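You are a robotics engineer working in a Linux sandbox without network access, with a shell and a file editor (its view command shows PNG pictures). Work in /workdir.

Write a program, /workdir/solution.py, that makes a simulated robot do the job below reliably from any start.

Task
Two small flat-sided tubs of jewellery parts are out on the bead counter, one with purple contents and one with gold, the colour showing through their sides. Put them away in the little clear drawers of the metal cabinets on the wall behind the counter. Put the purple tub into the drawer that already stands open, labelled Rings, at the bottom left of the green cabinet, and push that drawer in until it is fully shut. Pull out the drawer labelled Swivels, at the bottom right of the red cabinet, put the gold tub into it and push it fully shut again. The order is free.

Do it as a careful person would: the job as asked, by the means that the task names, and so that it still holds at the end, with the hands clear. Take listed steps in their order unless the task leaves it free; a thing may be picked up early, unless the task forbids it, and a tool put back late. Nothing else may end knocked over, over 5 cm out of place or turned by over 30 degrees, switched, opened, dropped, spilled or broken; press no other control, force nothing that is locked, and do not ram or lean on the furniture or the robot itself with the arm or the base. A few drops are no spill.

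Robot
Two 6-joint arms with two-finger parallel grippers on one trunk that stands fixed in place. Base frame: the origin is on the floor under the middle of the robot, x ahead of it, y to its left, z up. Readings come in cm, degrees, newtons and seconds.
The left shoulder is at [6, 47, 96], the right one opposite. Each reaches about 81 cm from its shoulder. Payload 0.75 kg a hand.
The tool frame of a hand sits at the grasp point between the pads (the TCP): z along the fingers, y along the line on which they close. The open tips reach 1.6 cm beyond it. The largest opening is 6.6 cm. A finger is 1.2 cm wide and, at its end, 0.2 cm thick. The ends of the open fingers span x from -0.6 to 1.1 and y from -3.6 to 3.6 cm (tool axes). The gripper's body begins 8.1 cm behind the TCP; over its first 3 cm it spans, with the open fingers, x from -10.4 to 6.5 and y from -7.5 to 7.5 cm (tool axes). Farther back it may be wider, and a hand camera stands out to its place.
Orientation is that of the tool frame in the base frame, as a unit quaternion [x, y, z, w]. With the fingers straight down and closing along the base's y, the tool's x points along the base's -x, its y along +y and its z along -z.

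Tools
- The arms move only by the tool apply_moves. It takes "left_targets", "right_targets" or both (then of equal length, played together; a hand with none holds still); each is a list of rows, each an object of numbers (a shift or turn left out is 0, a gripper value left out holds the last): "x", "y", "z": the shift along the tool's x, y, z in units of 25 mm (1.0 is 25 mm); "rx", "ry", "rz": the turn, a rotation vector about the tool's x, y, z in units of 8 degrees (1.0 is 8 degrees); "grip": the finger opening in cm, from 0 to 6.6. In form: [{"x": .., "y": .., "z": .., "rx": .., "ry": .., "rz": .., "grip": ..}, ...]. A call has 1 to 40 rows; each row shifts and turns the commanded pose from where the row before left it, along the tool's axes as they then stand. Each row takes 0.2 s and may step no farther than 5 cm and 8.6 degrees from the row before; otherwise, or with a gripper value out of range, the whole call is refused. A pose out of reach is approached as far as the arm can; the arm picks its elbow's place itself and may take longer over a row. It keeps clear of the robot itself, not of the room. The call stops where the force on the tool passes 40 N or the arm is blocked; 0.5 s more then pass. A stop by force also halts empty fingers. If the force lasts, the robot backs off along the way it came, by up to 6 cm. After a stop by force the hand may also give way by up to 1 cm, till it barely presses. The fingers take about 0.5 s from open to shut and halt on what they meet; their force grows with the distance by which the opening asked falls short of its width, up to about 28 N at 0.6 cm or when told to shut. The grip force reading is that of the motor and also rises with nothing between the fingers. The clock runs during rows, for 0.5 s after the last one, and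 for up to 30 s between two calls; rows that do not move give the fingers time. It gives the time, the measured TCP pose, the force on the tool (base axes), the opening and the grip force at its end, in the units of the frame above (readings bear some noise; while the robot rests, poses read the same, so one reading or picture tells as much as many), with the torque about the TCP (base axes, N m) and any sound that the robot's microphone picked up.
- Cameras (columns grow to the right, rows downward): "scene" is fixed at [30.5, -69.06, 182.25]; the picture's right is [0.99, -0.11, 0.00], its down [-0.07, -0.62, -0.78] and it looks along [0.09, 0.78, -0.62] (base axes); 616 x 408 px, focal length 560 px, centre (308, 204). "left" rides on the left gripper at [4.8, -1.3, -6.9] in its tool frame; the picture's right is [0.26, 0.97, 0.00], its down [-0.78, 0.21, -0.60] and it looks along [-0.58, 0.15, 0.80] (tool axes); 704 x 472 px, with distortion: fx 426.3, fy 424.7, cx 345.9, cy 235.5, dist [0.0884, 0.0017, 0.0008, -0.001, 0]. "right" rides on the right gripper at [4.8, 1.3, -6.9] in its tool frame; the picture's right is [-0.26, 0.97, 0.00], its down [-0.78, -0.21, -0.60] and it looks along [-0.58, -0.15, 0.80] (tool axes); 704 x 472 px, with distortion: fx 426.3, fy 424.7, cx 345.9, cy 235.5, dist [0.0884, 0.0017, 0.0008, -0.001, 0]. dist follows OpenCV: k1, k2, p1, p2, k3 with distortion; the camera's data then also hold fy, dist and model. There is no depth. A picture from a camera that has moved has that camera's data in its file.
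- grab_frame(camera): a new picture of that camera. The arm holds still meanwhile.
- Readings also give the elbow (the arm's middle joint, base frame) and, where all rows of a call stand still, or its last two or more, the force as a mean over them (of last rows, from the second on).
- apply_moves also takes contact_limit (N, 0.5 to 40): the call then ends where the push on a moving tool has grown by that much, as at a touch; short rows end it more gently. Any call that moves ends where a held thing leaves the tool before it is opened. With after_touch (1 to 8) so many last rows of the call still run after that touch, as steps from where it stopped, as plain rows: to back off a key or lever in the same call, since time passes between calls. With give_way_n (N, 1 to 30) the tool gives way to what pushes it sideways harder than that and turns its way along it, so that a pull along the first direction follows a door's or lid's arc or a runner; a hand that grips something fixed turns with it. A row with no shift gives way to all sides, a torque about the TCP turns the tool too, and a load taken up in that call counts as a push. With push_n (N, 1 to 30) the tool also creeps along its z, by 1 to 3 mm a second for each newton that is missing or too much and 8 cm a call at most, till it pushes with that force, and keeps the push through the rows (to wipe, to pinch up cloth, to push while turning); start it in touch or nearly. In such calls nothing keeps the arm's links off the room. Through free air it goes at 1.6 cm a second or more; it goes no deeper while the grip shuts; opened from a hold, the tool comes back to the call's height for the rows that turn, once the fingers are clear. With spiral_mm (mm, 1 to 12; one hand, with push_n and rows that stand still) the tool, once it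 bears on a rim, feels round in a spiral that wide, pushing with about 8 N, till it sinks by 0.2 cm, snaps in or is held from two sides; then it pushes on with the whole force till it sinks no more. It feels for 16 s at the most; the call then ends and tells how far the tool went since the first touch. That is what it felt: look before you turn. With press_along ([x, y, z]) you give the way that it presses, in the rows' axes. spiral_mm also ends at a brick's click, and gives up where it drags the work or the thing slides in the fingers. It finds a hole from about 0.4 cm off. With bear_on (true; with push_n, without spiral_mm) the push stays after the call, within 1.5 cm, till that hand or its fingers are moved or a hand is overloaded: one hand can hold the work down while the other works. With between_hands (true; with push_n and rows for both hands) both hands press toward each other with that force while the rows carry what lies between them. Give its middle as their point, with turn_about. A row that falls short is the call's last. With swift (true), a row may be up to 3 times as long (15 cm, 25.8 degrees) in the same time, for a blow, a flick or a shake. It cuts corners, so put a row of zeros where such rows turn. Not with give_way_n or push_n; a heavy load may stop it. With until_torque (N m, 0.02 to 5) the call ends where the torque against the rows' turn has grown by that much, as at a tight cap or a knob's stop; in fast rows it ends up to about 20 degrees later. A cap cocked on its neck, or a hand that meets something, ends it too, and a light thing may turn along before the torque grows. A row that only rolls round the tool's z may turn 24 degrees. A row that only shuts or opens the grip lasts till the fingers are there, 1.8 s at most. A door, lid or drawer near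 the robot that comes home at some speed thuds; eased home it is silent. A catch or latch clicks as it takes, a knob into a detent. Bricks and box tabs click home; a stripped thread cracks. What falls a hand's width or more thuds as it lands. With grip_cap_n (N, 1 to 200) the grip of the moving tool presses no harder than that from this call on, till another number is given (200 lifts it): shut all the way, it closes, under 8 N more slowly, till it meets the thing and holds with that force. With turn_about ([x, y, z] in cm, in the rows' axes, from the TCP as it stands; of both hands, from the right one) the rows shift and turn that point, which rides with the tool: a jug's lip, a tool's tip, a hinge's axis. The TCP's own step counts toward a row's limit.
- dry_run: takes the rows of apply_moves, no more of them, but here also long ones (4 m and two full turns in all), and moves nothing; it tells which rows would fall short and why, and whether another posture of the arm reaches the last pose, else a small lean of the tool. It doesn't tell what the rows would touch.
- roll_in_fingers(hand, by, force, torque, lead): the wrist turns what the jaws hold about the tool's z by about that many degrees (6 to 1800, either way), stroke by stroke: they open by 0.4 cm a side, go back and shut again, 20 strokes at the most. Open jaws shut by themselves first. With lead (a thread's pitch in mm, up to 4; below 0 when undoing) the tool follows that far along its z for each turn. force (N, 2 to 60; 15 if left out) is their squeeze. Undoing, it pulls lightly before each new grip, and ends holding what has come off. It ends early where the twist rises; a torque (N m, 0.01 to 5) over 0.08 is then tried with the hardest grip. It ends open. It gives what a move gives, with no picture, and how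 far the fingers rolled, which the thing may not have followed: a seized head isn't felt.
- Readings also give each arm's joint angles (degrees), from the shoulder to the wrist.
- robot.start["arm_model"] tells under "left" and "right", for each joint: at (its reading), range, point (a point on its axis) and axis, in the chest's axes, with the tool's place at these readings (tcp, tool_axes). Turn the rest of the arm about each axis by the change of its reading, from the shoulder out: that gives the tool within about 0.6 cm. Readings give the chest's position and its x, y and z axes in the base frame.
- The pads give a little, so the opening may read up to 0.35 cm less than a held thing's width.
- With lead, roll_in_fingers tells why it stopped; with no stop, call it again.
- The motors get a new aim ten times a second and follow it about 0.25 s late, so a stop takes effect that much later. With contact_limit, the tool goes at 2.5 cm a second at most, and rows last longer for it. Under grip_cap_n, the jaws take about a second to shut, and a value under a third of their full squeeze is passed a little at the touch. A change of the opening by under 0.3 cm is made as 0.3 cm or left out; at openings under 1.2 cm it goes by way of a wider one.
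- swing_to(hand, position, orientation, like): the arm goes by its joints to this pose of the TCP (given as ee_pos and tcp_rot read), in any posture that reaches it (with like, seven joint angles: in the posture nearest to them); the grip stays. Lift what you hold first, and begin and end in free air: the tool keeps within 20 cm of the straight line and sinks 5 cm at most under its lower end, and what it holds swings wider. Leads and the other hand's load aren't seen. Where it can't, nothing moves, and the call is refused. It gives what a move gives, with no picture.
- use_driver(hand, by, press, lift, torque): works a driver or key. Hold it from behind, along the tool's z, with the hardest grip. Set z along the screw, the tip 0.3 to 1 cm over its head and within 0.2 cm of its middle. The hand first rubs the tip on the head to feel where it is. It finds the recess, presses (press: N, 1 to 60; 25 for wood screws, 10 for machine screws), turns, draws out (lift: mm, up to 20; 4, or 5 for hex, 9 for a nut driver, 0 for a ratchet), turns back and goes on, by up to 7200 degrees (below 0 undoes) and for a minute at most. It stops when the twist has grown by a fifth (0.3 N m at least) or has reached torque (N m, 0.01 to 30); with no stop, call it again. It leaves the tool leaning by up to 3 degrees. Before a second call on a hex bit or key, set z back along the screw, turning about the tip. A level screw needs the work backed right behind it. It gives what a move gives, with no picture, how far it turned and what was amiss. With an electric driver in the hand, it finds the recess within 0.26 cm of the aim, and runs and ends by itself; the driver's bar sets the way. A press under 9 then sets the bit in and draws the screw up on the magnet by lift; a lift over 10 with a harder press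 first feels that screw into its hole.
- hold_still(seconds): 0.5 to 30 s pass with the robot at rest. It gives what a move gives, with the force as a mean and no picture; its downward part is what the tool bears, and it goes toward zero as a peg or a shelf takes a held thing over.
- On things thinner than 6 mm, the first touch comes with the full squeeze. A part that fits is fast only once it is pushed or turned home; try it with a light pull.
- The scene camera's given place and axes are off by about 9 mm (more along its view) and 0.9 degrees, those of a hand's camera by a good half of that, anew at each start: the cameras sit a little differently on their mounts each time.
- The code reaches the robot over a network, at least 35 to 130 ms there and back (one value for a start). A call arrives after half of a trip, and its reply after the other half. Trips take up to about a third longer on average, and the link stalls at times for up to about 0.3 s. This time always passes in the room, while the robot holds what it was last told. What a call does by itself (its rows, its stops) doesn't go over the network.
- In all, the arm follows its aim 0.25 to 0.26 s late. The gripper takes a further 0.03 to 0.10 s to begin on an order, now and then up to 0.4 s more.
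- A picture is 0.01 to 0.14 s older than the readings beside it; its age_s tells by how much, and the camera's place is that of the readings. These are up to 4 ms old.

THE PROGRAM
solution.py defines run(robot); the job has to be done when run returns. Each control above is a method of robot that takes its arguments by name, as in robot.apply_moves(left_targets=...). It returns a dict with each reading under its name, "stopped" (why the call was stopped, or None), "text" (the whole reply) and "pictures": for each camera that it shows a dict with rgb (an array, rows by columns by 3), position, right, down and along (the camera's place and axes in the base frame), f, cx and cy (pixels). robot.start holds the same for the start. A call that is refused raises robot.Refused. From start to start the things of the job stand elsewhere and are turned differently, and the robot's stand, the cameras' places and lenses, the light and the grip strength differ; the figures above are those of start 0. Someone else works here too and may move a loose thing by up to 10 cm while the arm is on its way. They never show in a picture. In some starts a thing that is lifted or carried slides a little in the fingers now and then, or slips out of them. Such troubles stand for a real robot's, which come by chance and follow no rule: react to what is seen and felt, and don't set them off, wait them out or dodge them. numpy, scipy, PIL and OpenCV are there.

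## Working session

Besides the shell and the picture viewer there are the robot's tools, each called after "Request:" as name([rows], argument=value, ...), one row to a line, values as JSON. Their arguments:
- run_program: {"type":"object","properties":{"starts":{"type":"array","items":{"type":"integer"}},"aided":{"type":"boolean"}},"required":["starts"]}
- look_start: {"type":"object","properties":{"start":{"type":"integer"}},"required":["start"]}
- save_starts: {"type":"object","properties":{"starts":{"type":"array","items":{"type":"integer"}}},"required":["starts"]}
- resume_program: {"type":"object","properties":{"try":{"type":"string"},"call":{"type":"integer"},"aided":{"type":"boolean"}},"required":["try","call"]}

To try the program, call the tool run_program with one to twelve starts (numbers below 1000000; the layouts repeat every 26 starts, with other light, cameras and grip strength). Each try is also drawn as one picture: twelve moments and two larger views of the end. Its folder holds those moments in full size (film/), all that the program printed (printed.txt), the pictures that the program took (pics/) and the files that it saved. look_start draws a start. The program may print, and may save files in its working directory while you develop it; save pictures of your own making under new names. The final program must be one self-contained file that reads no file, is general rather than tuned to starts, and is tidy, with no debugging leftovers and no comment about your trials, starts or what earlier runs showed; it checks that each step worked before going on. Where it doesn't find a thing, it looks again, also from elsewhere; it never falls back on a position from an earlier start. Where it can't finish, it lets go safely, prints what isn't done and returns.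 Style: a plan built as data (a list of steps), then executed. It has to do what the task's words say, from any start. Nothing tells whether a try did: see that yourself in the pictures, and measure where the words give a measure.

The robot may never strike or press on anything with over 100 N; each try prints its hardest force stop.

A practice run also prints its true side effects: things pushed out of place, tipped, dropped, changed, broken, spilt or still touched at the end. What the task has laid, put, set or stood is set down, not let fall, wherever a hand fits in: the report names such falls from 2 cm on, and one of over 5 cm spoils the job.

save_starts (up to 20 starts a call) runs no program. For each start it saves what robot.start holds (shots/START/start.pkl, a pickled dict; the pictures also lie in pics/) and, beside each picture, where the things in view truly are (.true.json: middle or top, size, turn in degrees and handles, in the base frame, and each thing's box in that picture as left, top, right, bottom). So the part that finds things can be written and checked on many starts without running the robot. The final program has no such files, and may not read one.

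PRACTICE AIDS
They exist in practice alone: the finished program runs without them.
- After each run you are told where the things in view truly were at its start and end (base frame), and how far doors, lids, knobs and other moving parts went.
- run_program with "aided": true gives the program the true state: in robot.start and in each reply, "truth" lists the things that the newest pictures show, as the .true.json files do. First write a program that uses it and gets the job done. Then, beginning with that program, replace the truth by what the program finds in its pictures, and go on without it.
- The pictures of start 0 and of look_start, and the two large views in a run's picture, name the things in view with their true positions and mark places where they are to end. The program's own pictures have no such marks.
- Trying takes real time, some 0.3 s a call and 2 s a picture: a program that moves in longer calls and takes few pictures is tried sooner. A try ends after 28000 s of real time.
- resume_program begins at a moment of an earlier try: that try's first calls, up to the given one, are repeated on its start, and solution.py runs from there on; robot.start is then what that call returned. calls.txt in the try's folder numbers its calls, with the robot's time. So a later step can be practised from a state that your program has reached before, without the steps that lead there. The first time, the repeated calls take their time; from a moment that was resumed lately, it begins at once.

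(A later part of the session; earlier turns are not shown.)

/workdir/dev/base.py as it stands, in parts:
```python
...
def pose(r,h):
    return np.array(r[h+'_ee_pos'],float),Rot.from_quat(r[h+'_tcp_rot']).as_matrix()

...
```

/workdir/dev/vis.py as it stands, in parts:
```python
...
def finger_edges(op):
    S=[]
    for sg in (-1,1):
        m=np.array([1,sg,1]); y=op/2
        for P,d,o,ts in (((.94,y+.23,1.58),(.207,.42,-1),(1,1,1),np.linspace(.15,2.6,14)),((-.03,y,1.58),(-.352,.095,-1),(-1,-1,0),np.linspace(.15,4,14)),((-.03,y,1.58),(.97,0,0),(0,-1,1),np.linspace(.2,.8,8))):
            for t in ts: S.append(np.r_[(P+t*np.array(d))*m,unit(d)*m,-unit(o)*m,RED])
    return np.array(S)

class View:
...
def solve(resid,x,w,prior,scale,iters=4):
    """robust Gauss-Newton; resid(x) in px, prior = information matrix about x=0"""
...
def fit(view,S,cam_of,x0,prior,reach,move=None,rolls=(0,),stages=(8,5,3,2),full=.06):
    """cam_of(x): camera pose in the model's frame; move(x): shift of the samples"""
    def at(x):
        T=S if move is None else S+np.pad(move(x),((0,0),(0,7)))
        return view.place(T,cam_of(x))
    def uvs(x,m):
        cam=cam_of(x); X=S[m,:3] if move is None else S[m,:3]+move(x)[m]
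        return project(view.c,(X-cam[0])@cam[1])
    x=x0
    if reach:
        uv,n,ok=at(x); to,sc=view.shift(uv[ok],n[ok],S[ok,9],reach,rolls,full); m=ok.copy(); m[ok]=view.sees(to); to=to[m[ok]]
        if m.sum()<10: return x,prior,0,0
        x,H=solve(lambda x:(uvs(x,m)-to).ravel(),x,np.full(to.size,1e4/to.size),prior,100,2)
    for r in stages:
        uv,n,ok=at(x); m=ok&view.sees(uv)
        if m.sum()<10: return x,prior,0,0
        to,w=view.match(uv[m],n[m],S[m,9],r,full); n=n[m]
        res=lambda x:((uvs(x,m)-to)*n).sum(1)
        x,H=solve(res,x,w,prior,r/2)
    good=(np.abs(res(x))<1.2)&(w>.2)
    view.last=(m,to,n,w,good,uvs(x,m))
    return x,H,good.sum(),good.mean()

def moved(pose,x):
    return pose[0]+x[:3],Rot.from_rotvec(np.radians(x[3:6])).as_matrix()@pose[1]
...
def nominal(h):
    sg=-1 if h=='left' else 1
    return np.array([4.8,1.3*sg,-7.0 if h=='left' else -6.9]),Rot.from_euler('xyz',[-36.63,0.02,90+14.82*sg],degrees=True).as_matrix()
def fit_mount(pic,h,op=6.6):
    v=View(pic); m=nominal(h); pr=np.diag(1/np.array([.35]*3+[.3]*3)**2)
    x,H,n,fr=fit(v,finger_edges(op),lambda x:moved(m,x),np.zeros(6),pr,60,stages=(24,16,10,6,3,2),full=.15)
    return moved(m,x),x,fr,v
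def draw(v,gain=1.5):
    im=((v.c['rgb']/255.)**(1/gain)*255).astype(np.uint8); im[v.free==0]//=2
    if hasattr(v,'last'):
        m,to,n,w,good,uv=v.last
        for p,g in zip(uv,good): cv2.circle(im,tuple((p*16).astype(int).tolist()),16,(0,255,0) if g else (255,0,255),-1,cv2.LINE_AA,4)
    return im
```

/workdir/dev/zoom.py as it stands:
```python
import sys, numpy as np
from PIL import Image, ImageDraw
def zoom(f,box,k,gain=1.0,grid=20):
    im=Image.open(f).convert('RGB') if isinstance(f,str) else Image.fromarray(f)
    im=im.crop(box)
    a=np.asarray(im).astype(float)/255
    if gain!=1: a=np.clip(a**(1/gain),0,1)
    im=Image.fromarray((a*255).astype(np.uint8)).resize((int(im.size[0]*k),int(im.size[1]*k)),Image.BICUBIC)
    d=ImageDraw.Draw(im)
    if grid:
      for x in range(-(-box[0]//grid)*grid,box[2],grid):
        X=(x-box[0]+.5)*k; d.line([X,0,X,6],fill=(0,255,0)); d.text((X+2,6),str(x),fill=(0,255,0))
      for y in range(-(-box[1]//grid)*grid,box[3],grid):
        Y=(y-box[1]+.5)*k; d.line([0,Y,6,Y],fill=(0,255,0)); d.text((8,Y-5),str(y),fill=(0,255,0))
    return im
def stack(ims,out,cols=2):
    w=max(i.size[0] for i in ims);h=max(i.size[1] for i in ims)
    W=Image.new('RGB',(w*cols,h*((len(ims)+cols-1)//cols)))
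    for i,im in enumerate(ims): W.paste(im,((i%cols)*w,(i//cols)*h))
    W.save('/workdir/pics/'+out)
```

View /workdir/pics/m.png

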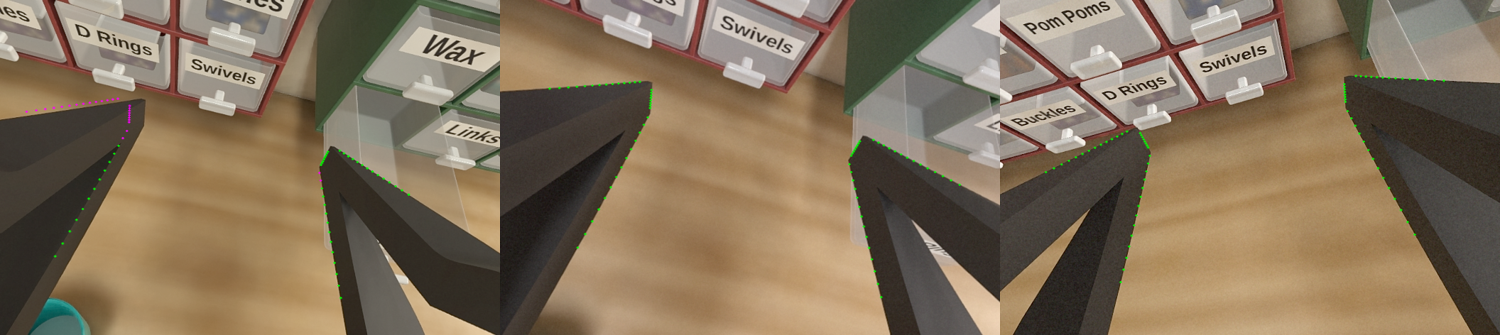

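```bash
cd /workdir/dev; python3 - <<'E'
s=open('vis.py').read()
old=s[s.index("    x,H,n,fr=fit(v,finger_edges"):s.index("    return moved(m,x),x,fr,v")]
new="""    x,H,n,fr=max((fit(v,finger_edges(op),lambda x:moved(m,x),np.r_[d*m[1][:,2],0,0,0],pr,70,stages=(16,10,6,3,2),full=.15) for d in (0,-.5,.5,-1,1)),key=lambda f:f[2])
"""
s=s.replace(old,new)
s=s.replace("x,H=solve(lambda x:(uvs(x,m)-to).ravel(),x,np.full(to.size,1e4/to.size),prior,100,2)","x,H=solve(lambda x:(uvs(x,m)-to).ravel(),x,np.full(to.size,1e6/to.size),prior,100,2)")
open('vis.py','w').write(s)
E
python3 t1.py
```

```text
008_start5 left mount nan nan 0 16
numpy/_core/fromnumeric.py:3860: RuntimeWarning: Mean of empty slice.
  return _methods._mean(a, axis=axis, dtype=dtype,
numpy/_core/_methods.py:144: RuntimeWarning: invalid value encountered in scalar divide
  ret = ret.dtype.type(ret / rcount)
numpy/_core/_methods.py:222: RuntimeWarning: Degrees of freedom <= 0 for slice
  ret = _var(a, axis=axis, dtype=dtype, out=out, ddof=ddof,
numpy/_core/_methods.py:180: RuntimeWarning: invalid value encountered in divide
  arrmean = um.true_divide(arrmean, div, out=arrmean,
numpy/_core/_methods.py:214: RuntimeWarning: invalid value encountered in scalar divide
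  ret = ret.dtype.type(ret / rcount)
Traceback (most recent call last):
  File "/workdir/dev/t1.py", line 11, in <module>
    A=np.array([x for fr,x in M[h] if fr>.8]); print(run,h,'mount',np.median(A,0).round(2),A.std(0).round(2),len(A),len(M[h])); M[h]=moved(nominal(h),np.median(A,0))
                                                                                                                                     ~~~~~^^^^^^^^^^^^^^^^^^^^^^^^^^^
  File "/workdir/dev/vis.py", line 164, in moved
    return pose[0]+x[:3],Rot.from_rotvec(np.radians(x[3:6])).as_matrix()@pose[1]
                   ~^^^^
IndexError: invalid index to scalar variable.
```

```bash
cd /workdir/dev; cat > t0.py <<'E'
from vis import *
from zoom import *
L,S=pickle.load(open(f'/workdir/runs/008_start5/log.pkl','rb'))
tag,h,r,c,cmd=L[5]; print(r['left_opening'],{k:v for k,v in c.items() if k!='rgb'})
p,R=pose(r,h); print(R.T@(c['position']-p))
v=View(c); m=nominal(h); pr=np.diag(1/np.array([.35]*3+[.3]*3)**2)
for d in (0,-.5,.5,-1,1,-1.5):
    x,H,n,fr=fit(v,finger_edges(6.6),lambda x:moved(m,x),np.r_[d*m[1][:,2],0,0,0],pr,70,stages=(16,10,6,3,2),full=.15); print(d,x.round(2),fr)
for s in range(26):
    S=pickle.load(open(f'/workdir/shots/{s}/start.pkl','rb'))
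    print(s,[(fit_mount(S['pictures'][h],h)[1][:3].round(2).tolist(),round(float(fit_mount(S['pictures'][h],h)[2]),2)) for h in ('left','right')])
E
python3 t0.py
```

```text
6.61 {'position': array([ 48.64,  26.85, 118.43]), 'right': array([ 0.1185, -0.9686,  0.2183]), 'down': array([-0.8777, -0.205 , -0.4333]), 'along': array([ 0.4645, -0.1403, -0.8745]), 'f': 426.3, 'cx': 345.9, 'cy': 235.5, 'fy': 424.7, 'dist': array([ 0.0884,  0.0017,  0.0008, -0.001 ,  0.    ]), 'model': 'radial', 'age_s': 0.028}
[ 4.27491872 -1.19235051 -6.33844383]
0 [ 0.82  0.39 -0.14  0.01  0.04 -0.08] 0.625
-0.5 [ 0.82  0.39 -0.14  0.01  0.04 -0.08] 0.625
0.5 [-0.81 -0.5  -0.3   0.08 -0.07  0.03] 0.25
-1 [ 0.97  0.29 -0.36 -0.06  0.03  0.07] 0.6944444444444444
1 [ 0.59 -0.04  0.17  0.09  0.12 -0.03] 0.4027777777777778
-1.5 [ 0.97  0.28 -0.36 -0.06  0.03  0.07] 0.6944444444444444
0 [([0.35, 0.21, 0.13], 0.99), ([0.27, 0.13, -0.13], 0.99)]
1 [([-0.32, -0.21, -0.0], 0.49), ([0.22, 0.38, -0.62], 0.9)]
2 [([-0.39, 0.03, -0.26], 0.44), ([0.11, 0.12, 0.08], 0.88)]
3 [([0.16, -0.16, -0.09], 0.89), ([0.28, 0.17, -0.26], 0.94)]
4 [([0.41, 0.14, -0.14], 1.0), ([-0.25, -0.42, 0.2], 0.93)]
5 [([0.97, 0.28, -0.36], 0.68), ([-0.35, -0.39, -0.09], 0.93)]
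6 [([0.21, -0.17, 0.19], 0.39), ([-0.01, 0.05, -0.28], 0.96)]
7 [([-0.3, 0.51, 0.55], 0.96), ([-0.41, 0.14, 0.03], 0.92)]
8 [([0.39, 0.17, 0.37], 0.99), ([-0.06, 0.39, -0.35], 1.0)]
9 [([0.0, -0.25, 0.15], 0.99), ([-0.24, 0.19, -0.56], 0.86)]
10 [([-0.11, -0.3, 0.63], 1.0), ([-0.11, -0.36, -0.22], 0.86)]
11 [([-0.15, 0.35, 0.37], 0.86), ([-0.5, -0.21, -0.02], 0.97)]
12 [([-0.48, -0.02, 0.35], 0.97), ([-0.25, 0.0, 0.44], 0.96)]
13 [([0.45, 0.23, 0.74], 0.99), ([0.2, -0.3, -0.01], 0.92)]
14 [([0.26, 0.25, 0.53], 0.62), ([0.3, 0.03, -0.19], 0.99)]
15 [([0.11, 0.4, -0.25], 0.94), ([-0.11, -0.15, 0.1], 0.94)]
16 [([0.26, 0.28, 0.83], 0.96), ([0.04, 0.46, -0.44], 0.94)]
17 [([0.44, 0.08, 0.15], 0.94), ([-0.28, -0.44, -0.42], 0.93)]
18 [([0.13, 0.58, 1.05], 0.99), ([0.03, -0.24, -0.44], 0.88)]
19 [([0.02, -0.03, 0.08], 1.0), ([-0.48, -0.51, 0.31], 0.92)]
20 [([0.26, -0.23, -0.41], 1.0), ([-0.03, -0.3, 0.13], 0.85)]
21 [([0.05, -0.65, -0.25], 0.99), ([-0.56, -0.43, 0.33], 0.7)]
22 [([0.34, -0.39, -0.03], 1.0), ([0.07, -0.2, 0.7], 0.92)]
23 [([0.35, -0.3, -0.67], 0.99), ([-0.2, -0.09, 0.17], 0.88)]
24 [([-0.14, -0.23, -0.03], 0.97), ([0.39, -0.47, -0.4], 0.89)]
25 [([-0.03, -0.43, -0.29], 0.99), ([-0.1, 0.34, 0.28], 0.94)]
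```

```bash
cd /workdir; ls dev runs; cat dev/base.py
```

```text
dev:
ba0.py
base.py
c2.py
chk.py
e1.py
e2.py
e3.py
fing0.py
mont.py
t0.py
t1.py
vis.py
zoom.py

runs:
002_start1
004_start8
005_start4
006_start4
007_start18
007_start2
007_start5
007_start9
008_start18
008_start5
008_start6
008_start9
import numpy as np, cv2, pickle, time
from scipy.spatial.transform import Rotation as Rot

def unit(v):
    v=np.asarray(v,float); return v/np.linalg.norm(v)

def tool_rot(yaw,tilt,cam_up=True,lean=0):
    """fingers point along heading yaw, tilted from straight down by tilt"""
    R=Rot.from_euler('z',yaw,degrees=True)*Rot.from_euler('x',lean,degrees=True)*Rot.from_euler('y',-tilt,degrees=True)
    B=np.diag([1.,-1,-1]) if cam_up else np.diag([-1.,1,-1])
    return R.as_matrix()@B

def rot(axis,deg):
    c,s=np.cos(np.radians(deg)),np.sin(np.radians(deg))
    i,j={'x':(1,2),'y':(2,0),'z':(0,1)}[axis]
    R=np.eye(3); R[i,i]=R[j,j]=c; R[i,j]=-s; R[j,i]=s
    return R

class Arm:
    def __init__(s,m,chest):
        pt=np.array(m['point']); s.sh=pt[1]+chest; s.sg=np.sign(m['axis'][0][2])
        s.l1=30.585; s.l2=30.0; s.l3=19.98; s.off=11.23
        s.rng=np.delete(np.array(m['range']),2,0)
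    def fk(s,q):
        A=rot('z',s.sg*q[0]); e=s.sh+s.l1*(A@rot('y',q[1]+s.off))[:,2]
        B=A@rot('y',q[1]+q[2]); w=e+s.l2*B[:,2]
        R=B@rot('z',s.sg*q[3])@rot('y',q[4])@rot('z',s.sg*q[5])
        return w+s.l3*R[:,2],R
    def ik(s,p,R):
        w=p-s.l3*R[:,2]-s.sh; d=np.linalg.norm(w)
        c=(d*d-s.l1**2-s.l2**2)/(2*s.l1*s.l2)
        if abs(c)>=1: return None
        b=np.arccos(c); az=np.degrees(np.arctan2(w[1],w[0]))
        up=np.degrees(np.arctan2(np.hypot(w[0],w[1]),w[2])-np.arctan2(s.l2*np.sin(b),s.l1+s.l2*c))
        M=(rot('z',az)@rot('y',up+np.degrees(b))).T@R
        return np.array([s.sg*az,up-s.off,np.degrees(b)+s.off,s.sg*np.degrees(np.arctan2(M[1,2],M[0,2])),np.degrees(np.arccos(np.clip(M[2,2],-1,1))),s.sg*np.degrees(np.arctan2(M[2,1],-M[2,0]))])
    def ok(s,q): return q is not None and (q>s.rng[:,0]).all() and (q<s.rng[:,1]).all() and q[2]>30 and q[4]>12

def pose(r,h):
    return np.array(r[h+'_ee_pos'],float),Rot.from_quat(r[h+'_tcp_rot']).as_matrix()

def rows_between(p0,R0,p1,R1,step=2.0,ang=6.0,grip=None):
    rv=Rot.from_matrix(R0.T@R1).as_rotvec()
    n=max(1,int(np.ceil(np.linalg.norm(p1-p0)/step)),int(np.ceil(np.degrees(np.linalg.norm(rv))/ang)))
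    rows=[];R=R0.copy();dR=Rot.from_rotvec(rv/n).as_matrix()
    for i in range(n):
        d=R.T@(p1-p0)/n/2.5; w=np.degrees(rv/n)/8
        row=dict(x=d[0],y=d[1],z=d[2],rx=w[0],ry=w[1],rz=w[2])
        row={k:float(v) for k,v in row.items()}
        if grip is not None: row['grip']=grip
        rows.append(row); R=R@dR
    return rows

class Hand:
    def __init__(s,robot,h):
        s.robot=robot; s.h=h; S=robot.start
        s.arm=Arm(S['arm_model'][h],np.array(S['chest position'])) if 'arm_model' in S else None
        s.r=S; s.cmd=pose(S,h); s.qc=s.arm.ik(*s.cmd)
    def send(s,rows,**kw):
        for i in range(0,len(rows),40):
            s.r=s.robot.apply_moves(**{s.h+'_targets':rows[i:i+40]},**kw)
            if s.r['stopped']: print('STOP',s.r['stopped']); break
        return s.r
    def line(s,p,R,step=2.0,ang=6.0,**kw):
        p=np.array(p,float)
        s.send(rows_between(*s.cmd,p,R,step,ang),**kw); s.cmd=(p,R)
        s.qc=s.arm.ik(p,R)
        return s.r
    def joints(s,p,R):
        q=s.arm.ik(np.array(p,float),R)
        n=int(np.ceil(np.abs(q-s.qc).max()/5))+1; rows=[]
        for k in range(1,n+1):
            nxt=s.arm.fk(s.qc+(q-s.qc)*k/n); rows+=rows_between(*s.cmd,*nxt,4.5,8.4); s.cmd=nxt
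        s.qc=q
        return s.send(rows)
    def grip(s,g,**kw): return s.send([dict(grip=g)],**kw)
    def show(s,tag=''):
        p,R=pose(s.r,s.h)
        print(tag,'t',s.r['t'],'p',p,'lag',(p-s.cmd[0]).round(2),np.degrees(Rot.from_matrix(R@s.cmd[1].T).as_rotvec()).round(1),'q',s.r[s.h+'_joint angles'],'F',s.r[s.h+'_wrist_force'],'o',s.r[s.h+'_opening'],s.r[s.h+'_grip_force'])

def cam_axes(c): return Rot.from_matrix(np.array([c['right'],c['down'],c['along']],float).T).as_matrix()
def project(c,Y):
    x=Y[...,0]/Y[...,2]; y=Y[...,1]/Y[...,2]
    k1,k2,p1,p2,k3=c.get('dist',(0,0,0,0,0)); r2=x*x+y*y; g=1+r2*(k1+r2*(k2+r2*k3))
    return np.stack([c['cx']+c['f']*(x*g+2*p1*x*y+p2*(r2+2*x*x)),c['cy']+c.get('fy',c['f'])*(y*g+p1*(r2+2*y*y)+2*p2*x*y)],-1)
```

```bash
cd /workdir; cat dev/vis.py; cat dev/t1.py; cat dev/zoom.py
```

```text
from base import *
import itertools
EX,EY,EZ=np.eye(3)
G=dict(xf=65.70,lw=3.12,l0=101.71,l1=103.48,w=3.6,zb=98.64,zt=104.33,xc=65.95,fw=4.29,fz=98.0,hx=.22,hy=1.5,hz=.5)
RINGS_Y,SWIV_Y=0.,14.
BLUE,RED,REDNESS,GREENNESS=range(4)

def features(rgb,blur=.8):
    r,g,b=cv2.GaussianBlur(rgb.astype(np.float32),(0,0),blur).transpose(2,0,1)
    k=2*(r-2*g+b)/(r+g+b+40)
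    return [np.log(b+15),np.log(r+15)*1.5,np.maximum(k,0),np.maximum(-k,0)]

def rim(centre,a,b,channel,step=.5,sides=(0,1,2,3),sign=1):
    """samples along a rectangle with half-sides a, b: point, tangent, outward, channel"""
    out=[]
    for k,(o,t) in enumerate(((a,b),(b,a),(-a,b),(-b,a))):
        if k in sides:
            n=max(1,int(2*np.linalg.norm(t)/step))
            for s in (np.arange(n)+.5)/n*1.7-.85: out.append(np.r_[centre+o+s*t,unit(t),sign*unit(o),channel])
    return out

def outline(centre,half,eye,channel,step=.5,axes=(0,1,2)):
    out=[]
    for k in axes:
        i,j=(k+1)%3,(k+2)%3
        for si,sj in itertools.product((-1,1),repeat=2):
            a,b,t=si*np.eye(3)[i],sj*np.eye(3)[j],np.eye(3)[k]
            m=centre+a*half[i]+b*half[j]
            if ((eye-m)@a>0)!=((eye-m)@b>0):
                n=max(1,int(2*half[k]/step))
                for s in (np.arange(n)+.5)/n*1.7-.85: out.append(np.r_[m+s*half[k]*t,t,unit(a+b),channel])
    return out

def hits(eye,X,lo,hi):
    d=X-eye; d[np.abs(d)<1e-9]=1e-9
    a,b=(lo-eye)/d,(hi-eye)/d
    t0,t1=np.minimum(a,b).max(1),np.maximum(a,b).min(1)
    return (t0<t1)&(t0<1)&(t1>0)

def cabinet_edges(eye,out,g=G,rows=6):
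    S=[];own=[]
    def add(s,k=-1): S.extend(s); own.extend([k]*len(s))
    for y0,dy,col,k0 in ((RINGS_Y,-8.2,GREENNESS,0),(SWIV_Y,8.2,REDNESS,1)):
        add(rim(np.array([g['xc'],y0+2.5*dy,g['fz']+20]),EY*(20.5+g['fw']),EZ*20,col,.5,(3,)))
        for sg in (1,-1):
            if sg*(eye[1]-(y0+2.5*dy))<20.5+g['fw']: add(rim(np.array([g['xc'],y0+2.5*dy,g['fz']+20]),sg*EY*(20.5+g['fw']),EZ*20,col,.7,(0,)))
        for c,r in itertools.product(range(6),range(rows)):
            y,z=y0+c*dy,6.6*r; k=k0 if c==r==0 else -1; o=out[k] if k>=0 else 0
            add(rim(np.array([g['xf']-o,y,z+(g['l0']+g['l1'])/2]),EY*g['lw'],EZ*(g['l1']-g['l0'])/2,RED),k)
            add(outline(np.array([64.2-o,y,z+100.2]),(g['hx'],g['hy'],g['hz']),eye,BLUE,.25 if k>=0 else .4),k)
            mid,hh=z+(g['zb']+g['zt'])/2,(g['zt']-g['zb'])/2
            if o>1:
                s=np.array(outline(np.array([g['xf']-o/2,y,mid]),(o/2,g['w'],hh),eye,BLUE))
                add(s[s[:,0]<g['xf']-.5],k)
            else:
                sides=[n for n,v in enumerate((eye[1]<y+g['w'],True,eye[1]>y-g['w'],eye[2]>mid-hh)) if v]
                add(rim(np.array([g['xf']-o,y,mid]),EY*g['w'],EZ*hh,col,.7,sides,-1),k)
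    S=np.array(S); own=np.array(own); keep=np.ones(len(S),bool)
    for k,y in enumerate((RINGS_Y,SWIV_Y)):
        if out[k]>1: keep&=(own==k)|~hits(eye,S[:,:3],np.array([g['xf']-out[k],y-g['w']-.1,g['zb']]),np.array([g['xf'],y+g['w']+.1,g['zt']]))
    return S,own,keep

FINGER=np.array([(-.03,.94,0,.23,1.58),(-1.8,1.95,.46,2.3,-3.3),(-2.6,3.1,.6,2.9,-4.7),(-2.7,3.1,.7,3.,-5.5)])
def finger_points(op,sg,sec):
    return np.array([(x,sg*(op/2+y),z) for x0,x1,y0,y1,z in sec for x in (x0,x1) for y in (y0,y1)])

def finger_edges(op):
    S=[]
    for sg in (-1,1):
        m=np.array([1,sg,1]); y=op/2
        for P,d,o,ts in (((.94,y+.23,1.58),(.207,.42,-1),(1,1,1),np.linspace(.15,2.6,14)),((-.03,y,1.58),(-.352,.095,-1),(-1,-1,0),np.linspace(.15,4,14)),((-.03,y,1.58),(.97,0,0),(0,-1,1),np.linspace(.2,.8,8))):
            for t in ts: S.append(np.r_[(P+t*np.array(d))*m,unit(d)*m,-unit(o)*m,RED])
    return np.array(S)

class View:
    def __init__(s,pic,mount=None,op=6.6):
        s.c=pic; s.F=features(pic['rgb']); s.h,s.w=pic['rgb'].shape[:2]
        s.free=np.ones((s.h,s.w),np.uint8); s.mount=mount
        if mount is not None:
            for sg in (-1,1):
                for i in range(3): s.hide(finger_points(op,sg,FINGER[i:i+2]),mount)
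    def hide(s,X,cam,grow=9):
        Y=(X-cam[0])@cam[1]; Y[:,2]=np.maximum(Y[:,2],.05)
        hull=cv2.convexHull((Y[:,:2]/Y[:,2:]).astype(np.float32))[:,0]
        ok,cut=cv2.intersectConvexConvex(hull,np.float32([[-1,-.7],[1,-.7],[1,.7],[-1,.7]]))
        if ok>0:
            cut=cut[:,0]; P=np.concatenate([np.linspace(a,b,6) for a,b in zip(cut,np.roll(cut,-1,0))])
            uv=project(s.c,np.c_[P,np.ones(len(P))]).round().astype(np.int32)
            cv2.fillPoly(s.free,[uv],0); cv2.polylines(s.free,[uv],True,0,grow)
    def place(s,S,cam):
        Y=(S[:,:3]-cam[0])@cam[1]; ok=(Y[:,2]>1)&(np.abs(Y[:,:2])<1.2*Y[:,2:]).all(1); Y[~ok]=(0,0,1)
        uv=project(s.c,Y); t=project(s.c,Y+.01*S[:,3:6]@cam[1])-uv; o=project(s.c,Y+.01*S[:,6:9]@cam[1])-uv
        n=np.c_[-t[:,1],t[:,0]]/(np.linalg.norm(t,axis=1)[:,None]+1e-12); n*=np.where((n*o).sum(1)<0,-1,1)[:,None]
        return uv,n,ok
    def sees(s,uv,m=3):
        i=np.clip(uv.round().astype(int),0,[s.w-1,s.h-1])
        return (uv>=m).all(1)&(uv<[s.w-m,s.h-m]).all(1)&(s.free[i[:,1],i[:,0]]>0)
    def match(s,uv,n,ch,reach,full=.06):
        t=np.arange(-reach-1,reach+1.01,.5); P=(uv[:,None]+t[None,:,None]*n[:,None]).astype(np.float32)
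        pr=np.zeros(P.shape[:2],np.float32)
        for c in np.unique(ch):
            m=ch==c; pr[m]=cv2.remap(s.F[int(c)],P[m,:,0],P[m,:,1],cv2.INTER_LINEAR,borderMode=cv2.BORDER_REPLICATE)
        d=pr[:,:-2]-pr[:,2:]; t=t[2:-2]; a,b,c=d[:,:-2],d[:,1:-1],d[:,2:]
        sc=np.where((b>=a)&(b>c)&(b>0),b/(b+full),0)*np.exp(-.5*(t/reach)**2)
        k=sc.argmax(1); i=np.arange(len(k)); a,b,c=a[i,k],b[i,k],c[i,k]
        off=t[k]+np.clip(.25*(a-c)/(a-2*b+c-1e-9),-.5,.5); at=uv+off[:,None]*n
        w=np.clip((b-full/5)/(full*.8),0,1)*(sc[i,k]>0)*s.sees(at)
        return at,w
    def shift(s,uv,n,ch,reach,rolls=(0,),full=.06):
        """best picture shift and roll"""
        k=2; m=reach//k; maps={}; best=(-1,)
        free=s.free[::k,::k]; grads={}
        for c in np.unique(ch):
            f=cv2.GaussianBlur(s.F[int(c)],(0,0),1); grads[c]=[-cv2.Sobel(f,cv2.CV_32F,*a,scale=1/8)[::k,::k]*free for a in ((1,0),(0,1))]
        mid=np.array([s.c['cx'],s.c['cy']])
        for roll in rolls:
            Q=rot('z',roll)[:2,:2]; u=((uv-mid)@Q.T+mid)/k; bins=np.round((np.degrees(np.arctan2(n[:,1],n[:,0]))+roll)/15).astype(int)%24
            acc=np.zeros((2*m+1,2*m+1),np.float32)
            for (x,y),b,c in zip(u.round().astype(int),bins,ch):
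                if not(-m<=x<s.w//k+m and -m<=y<s.h//k+m): continue
                if (b,c) not in maps:
                    gx,gy=grads[c]; d=rot('z',15*b)[:2,0].astype(np.float32); a=gx*d[0]+gy*d[1]
                    a=np.maximum(a-1.5*np.abs(gy*d[0]-gx*d[1]),0); a=cv2.dilate(a/(a+full/2),np.ones((3,3)))
                    a=cv2.GaussianBlur(a,(0,0),1); a=(a-cv2.blur(a,(15,15)))*free
                    maps[b,c]=np.pad(a,2*m+1)
                acc+=maps[b,c][y+m+1:y+3*m+2,x+m+1:x+3*m+2]
            j,i=np.unravel_index(acc.argmax(),acc.shape)
            if acc[j,i]>best[0]: best=(acc[j,i],roll,k*np.array([i-m,j-m]))
        return (uv-mid)@rot('z',best[1])[:2,:2].T+mid+best[2],best[0]

def solve(resid,x,w,prior,scale,iters=4):
    """robust Gauss-Newton; resid(x) in px, prior = information matrix about x=0"""
    for _ in range(iters):
        r=resid(x); J=np.stack([(resid(x+1e-3*e)-r)*1e3 for e in np.eye(len(x))],1)
        ww=w/(1+(r/scale)**2)**2/scale**2*.25
        H=J.T@(ww[:,None]*J)+prior
        x=x-np.linalg.solve(H,J.T@(ww*r)+prior@x)
    return x,H

def fit(view,S,cam_of,x0,prior,reach,move=None,rolls=(0,),stages=(8,5,3,2),full=.06):
    """cam_of(x): camera pose in the model's frame; move(x): shift of the samples"""
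    def at(x):
        T=S if move is None else S+np.pad(move(x),((0,0),(0,7)))
        return view.place(T,cam_of(x))
    def uvs(x,m):
        cam=cam_of(x); X=S[m,:3] if move is None else S[m,:3]+move(x)[m]
        return project(view.c,(X-cam[0])@cam[1])
    x=x0
    if reach:
        uv,n,ok=at(x); to,sc=view.shift(uv[ok],n[ok],S[ok,9],reach,rolls,full); m=ok.copy(); m[ok]=view.sees(to); to=to[m[ok]]
        if m.sum()<10: return x,prior,0,0
        x,H=solve(lambda x:(uvs(x,m)-to).ravel(),x,np.full(to.size,1e6/to.size),prior,100,2)
    for r in stages:
        uv,n,ok=at(x); m=ok&view.sees(uv)
        if m.sum()<10: return x,prior,0,0
        to,w=view.match(uv[m],n[m],S[m,9],r,full); n=n[m]
        res=lambda x:((uvs(x,m)-to)*n).sum(1)
        x,H=solve(res,x,w,prior,r/2)
    good=(np.abs(res(x))<1.2)&(w>.2)
    view.last=(m,to,n,w,good,uvs(x,m))
    return x,H,good.sum(),good.mean()

def moved(pose,x):
    return pose[0]+x[:3],Rot.from_rotvec(np.radians(x[3:6])).as_matrix()@pose[1]
def chain(a,b): return a[0]+a[1]@b[0],a[1]@b[1]
def inverse(a): return -a[1].T@a[0],a[1].T
def nominal(h):
    sg=-1 if h=='left' else 1
    return np.array([4.8,1.3*sg,-7.0 if h=='left' else -6.9]),Rot.from_euler('xyz',[-36.63,0.02,90+14.82*sg],degrees=True).as_matrix()
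def fit_mount(pic,h,op=6.6):
    v=View(pic); m=nominal(h); pr=np.diag(1/np.array([.35]*3+[.3]*3)**2)
    x,H,n,fr=max((fit(v,finger_edges(op),lambda x:moved(m,x),np.r_[d*m[1][:,2],0,0,0],pr,70,stages=(16,10,6,3,2),full=.15) for d in (0,-.5,.5,-1,1)),key=lambda f:f[2])
    return moved(m,x),x,fr,v
def draw(v,gain=1.5):
    im=((v.c['rgb']/255.)**(1/gain)*255).astype(np.uint8); im[v.free==0]//=2
    if hasattr(v,'last'):
        m,to,n,w,good,uv=v.last
        for p,g in zip(uv,good): cv2.circle(im,tuple((p*16).astype(int).tolist()),16,(0,255,0) if g else (255,0,255),-1,cv2.LINE_AA,4)
    return im
from vis import *
from zoom import *
RES=[];ims=[]
for run in ('008_start5','008_start9','008_start6','007_start2'):
    L,S=pickle.load(open(f'/workdir/runs/{run}/log.pkl','rb'))
    yr=[t for t in S['truth'] if t['name']=='rings drawer'][0]['centre'][1]
    M={}
    for tag,h,r,c,cmd in L:
        m,x,fr,v=fit_mount(c,h); M.setdefault(h,[]).append((fr,x))
    for h in M:
        A=np.array([x for fr,x in M[h] if fr>.8]); print(run,h,'mount',np.median(A,0).round(2),A.std(0).round(2),len(A),len(M[h])); M[h]=moved(nominal(h),np.median(A,0))
    for tag,h,r,c,cmd in L:
        if 'tub' in tag: continue
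        t0=time.time()
        v=View(c,M[h]); cam=chain(chain((np.array(c['position'])-[0,yr,0],cam_axes(c)),inverse(nominal(h))),(np.zeros(3),np.eye(3)))
        tool=cam; cam_of=lambda x:chain(moved(tool,x),M[h])
        Sm,own,keep=cabinet_edges(cam_of(np.zeros(6))[0],(11.5,0))
        pr=np.diag(1/np.array([.8]*3+[3.]*3)**2)
        x,H,n,fr=fit(v,Sm[keep],cam_of,np.zeros(6),pr,70,rolls=(-4,-2,0,2,4),stages=(10,7,5,3,2))
        sd=np.sqrt(np.diag(np.linalg.inv(H)))
        print('  %-8s'%tag,h[0],x.round(2),'sd %.2f %.2f'%(sd[:3].max(),sd[3:].max()),n,round(fr,2),round(time.time()-t0,1))
        RES.append((run,tag,h,yr,tool,x,H,n,fr,M[h],c)); ims.append(Image.fromarray(draw(v)))
pickle.dump(RES,open('res1.pkl','wb'))
stack([ims[i] for i in (0,1,4,7,21,27)],'m.png',2)
import sys, numpy as np
from PIL import Image, ImageDraw
def zoom(f,box,k,gain=1.0,grid=20):
    im=Image.open(f).convert('RGB') if isinstance(f,str) else Image.fromarray(f)
    im=im.crop(box)
    a=np.asarray(im).astype(float)/255
    if gain!=1: a=np.clip(a**(1/gain),0,1)
    im=Image.fromarray((a*255).astype(np.uint8)).resize((int(im.size[0]*k),int(im.size[1]*k)),Image.BICUBIC)
    d=ImageDraw.Draw(im)
    if grid:
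      for x in range(-(-box[0]//grid)*grid,box[2],grid):
        X=(x-box[0]+.5)*k; d.line([X,0,X,6],fill=(0,255,0)); d.text((X+2,6),str(x),fill=(0,255,0))
      for y in range(-(-box[1]//grid)*grid,box[3],grid):
        Y=(y-box[1]+.5)*k; d.line([0,Y,6,Y],fill=(0,255,0)); d.text((8,Y-5),str(y),fill=(0,255,0))
    return im
def stack(ims,out,cols=2):
    w=max(i.size[0] for i in ims);h=max(i.size[1] for i in ims)
    W=Image.new('RGB',(w*cols,h*((len(ims)+cols-1)//cols)))
    for i,im in enumerate(ims): W.paste(im,((i%cols)*w,(i//cols)*h))
    W.save('/workdir/pics/'+out)
```

View /workdir/start0/pics/000_scene.png

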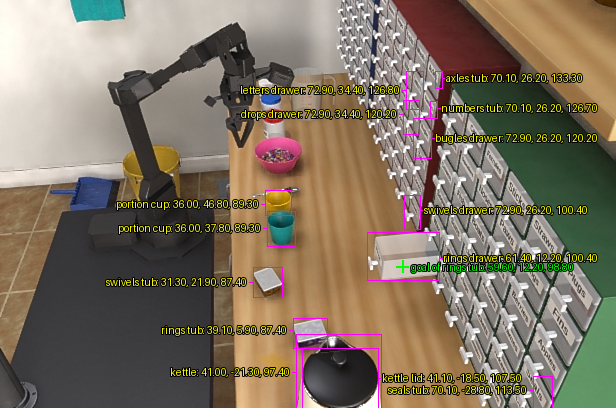

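```bash
cd /workdir/dev; cat e3.py; cat > v1.py <<'E'
from vis import *
from zoom import *
L,S=pickle.load(open('/workdir/runs/008_start5/log.pkl','rb'))
print([ (i,t,h) for i,(t,h,*_) in enumerate(L)])
ims=[Image.fromarray(L[i][3]['rgb']) for i in (0,1,3,5)]
stack(ims,'m.png',2)
E
python v1.py
```

```text
LOG=[]
def run(robot):
    T={t['name']:t for t in robot.start['truth']}
    yr=T['rings drawer']['centre'][1]
    for h,sg in (('left',1),('right',-1)):
        if abs(yr+7-47*sg)>56: continue
        H=Hand(robot,h)
        def go(tag,p,yaw,tilt,up=True,joint=False,seed=None):
            R=tool_rot(yaw,tilt,up); p=np.array(p,float)
            q=H.arm.ik(p,R)
            if not H.arm.ok(q): print('skip',tag); return
            r=H.joints(p,R) if joint else H.line(p,R,3,8)
            g=robot.grab_frame(camera=h); LOG.append((tag,h,r,g['pictures'][h],H.cmd))
        ym=47*sg-sg*min(abs(yr+7-47*sg),30)
        H.line((28,47*sg-12*sg,122),tool_rot(0,15,False),3,8)
        go('down',(42,ym,116),0,15,False)
        az=np.degrees(np.arctan2(yr+7-47*sg,55))
        yv=47*sg+(yr+7-47*sg)*.65
        go('survey',(42,yv,118),0,85,True,True)
        go('survey2',(44,yv+.2*(yr+7-47*sg),112),az*.3,85,True,True)
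        for nm,yd in (('r',yr),('s',yr+14)):
            d=abs(yd-47*sg)
            if d>47: continue
            yaw=-sg*np.interp(d,[36,46],[0,15])
            go(nm+'hover',(52,yd,113),yaw,65)
            go(nm+'hover2',(56,yd,109),yaw,55)
            if nm=='s' and sg==1: go('handle',(59,yd,103),yaw,65); go('back',(52,yd,113),yaw,65)
        go('up',(38,yv,116),0,50)
        for nm in ('rings tub','swivels tub'):
            c=np.array(T[nm]['centre']); a=np.degrees(np.arctan2(c[1]-47*sg,c[0]-6))
            if np.hypot(c[1]-47*sg,c[0]-6)>58: continue
            u=np.array([np.cos(np.radians(a+40*sg)),np.sin(np.radians(a+40*sg)),0])
            go(nm+'high',c+[0,0,20]+u*2,a+40*sg,30,True,True)
            go(nm+'low',c+[0,0,9]+u*2,a+40*sg,15,True,True)
            go(nm+'low2',c+[0,0,5]+u*2,a+40*sg,15)
            H.line(c+[0,0,20],H.cmd[1],3,8)
        H.line(H.cmd[0]+[0,0,10],H.cmd[1],3,8)
        H.joints((25,30*sg,122),tool_rot(0,45))
    pickle.dump((LOG,robot.start),open('log.pkl','wb'))
[(0, 'down', 'left'), (1, 'survey', 'left'), (2, 'survey2', 'left'), (3, 'rhover', 'left'), (4, 'rhover2', 'left'), (5, 'shover', 'left'), (6, 'shover2', 'left'), (7, 'handle', 'left'), (8, 'back', 'left'), (9, 'up', 'left'), (10, 'rings tubhigh', 'left'), (11, 'rings tublow', 'left'), (12, 'rings tublow2', 'left'), (13, 'swivels tubhigh', 'left'), (14, 'swivels tublow', 'left'), (15, 'swivels tublow2', 'left')]
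```

View /workdir/pics/m.png

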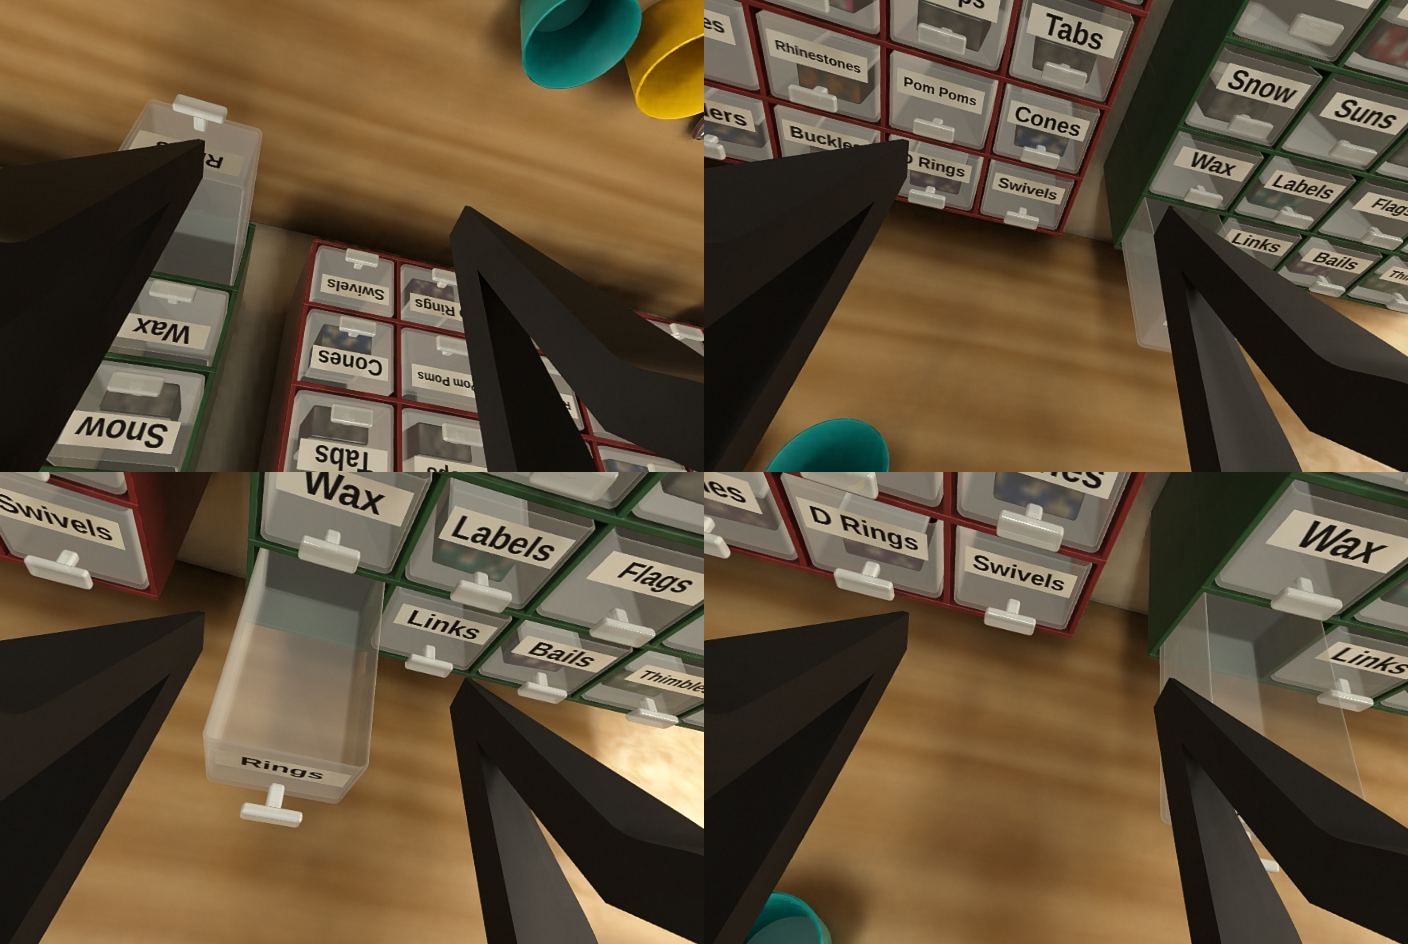

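```bash
cd /workdir/dev; cat > v2.py <<'E'
from vis import *
from zoom import *
L,S=pickle.load(open('/workdir/runs/008_start5/log.pkl','rb'))
ims=[]
for i in (5,12):
    c=L[i][3]; h='left'
    v=View(c); m=nominal(h); pr=np.diag(1/np.array([.7]*3+[.5]*3)**2)
    for d in (0,-.5,.5,-1,1,-1.5):
        x,H,n,fr=fit(v,finger_edges(6.6),lambda x:moved(m,x),np.r_[d*m[1][:,2],0,0,0],pr,70,stages=(16,10,6,3,2),full=.15)
        print(i,d,x.round(2),n,round(fr,2),np.sqrt(np.diag(np.linalg.inv(H))).round(2))
    ims.append(Image.fromarray(draw(v,2.)))
print(L[5][2]['left_opening'])
stack(ims,'m.png',2)
E
python v2.py
```

```text
5 0 [ 0.88  0.44 -0.06 -0.27 -0.05  0.59] 48 0.67 [0.05 0.09 0.06 0.38 0.42 0.3 ]
5 -0.5 [ 0.88  0.44 -0.06 -0.27 -0.05  0.59] 48 0.67 [0.05 0.09 0.06 0.38 0.42 0.3 ]
5 0.5 [-1.09 -0.88  0.02  0.07 -0.07  0.11] 14 0.2 [0.06 0.09 0.08 0.47 0.49 0.27]
5 -1 [ 1.11  0.13 -0.8   0.44  0.05 -0.52] 72 1.0 [0.05 0.07 0.05 0.3  0.36 0.25]
5 1 [ 0.6  -0.02  0.17  0.25  0.14 -0.1 ] 30 0.42 [0.07 0.09 0.11 0.39 0.42 0.48]
5 -1.5 [ 1.11  0.12 -0.79  0.44  0.04 -0.52] 72 1.0 [0.05 0.07 0.05 0.3  0.36 0.25]
12 0 [ 0.88  0.43 -0.06 -0.26 -0.07  0.54] 46 0.64 [0.05 0.09 0.06 0.38 0.42 0.3 ]
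12 -0.5 [ 0.88  0.43 -0.07 -0.27 -0.07  0.55] 45 0.62 [0.05 0.09 0.06 0.38 0.42 0.3 ]
12 0.5 [ 0.88  0.43 -0.07 -0.26 -0.06  0.55] 45 0.62 [0.05 0.09 0.06 0.38 0.42 0.3 ]
12 -1 [ 1.1   0.12 -0.79  0.44  0.05 -0.52] 72 1.0 [0.05 0.07 0.05 0.3  0.36 0.25]
12 1 [ 0.85  0.43 -0.01 -0.19  0.03  0.51] 42 0.58 [0.05 0.09 0.07 0.4  0.42 0.31]
12 -1.5 [ 1.11  0.13 -0.79  0.44  0.05 -0.51] 72 1.0 [0.05 0.07 0.05 0.3  0.36 0.25]
6.61
```

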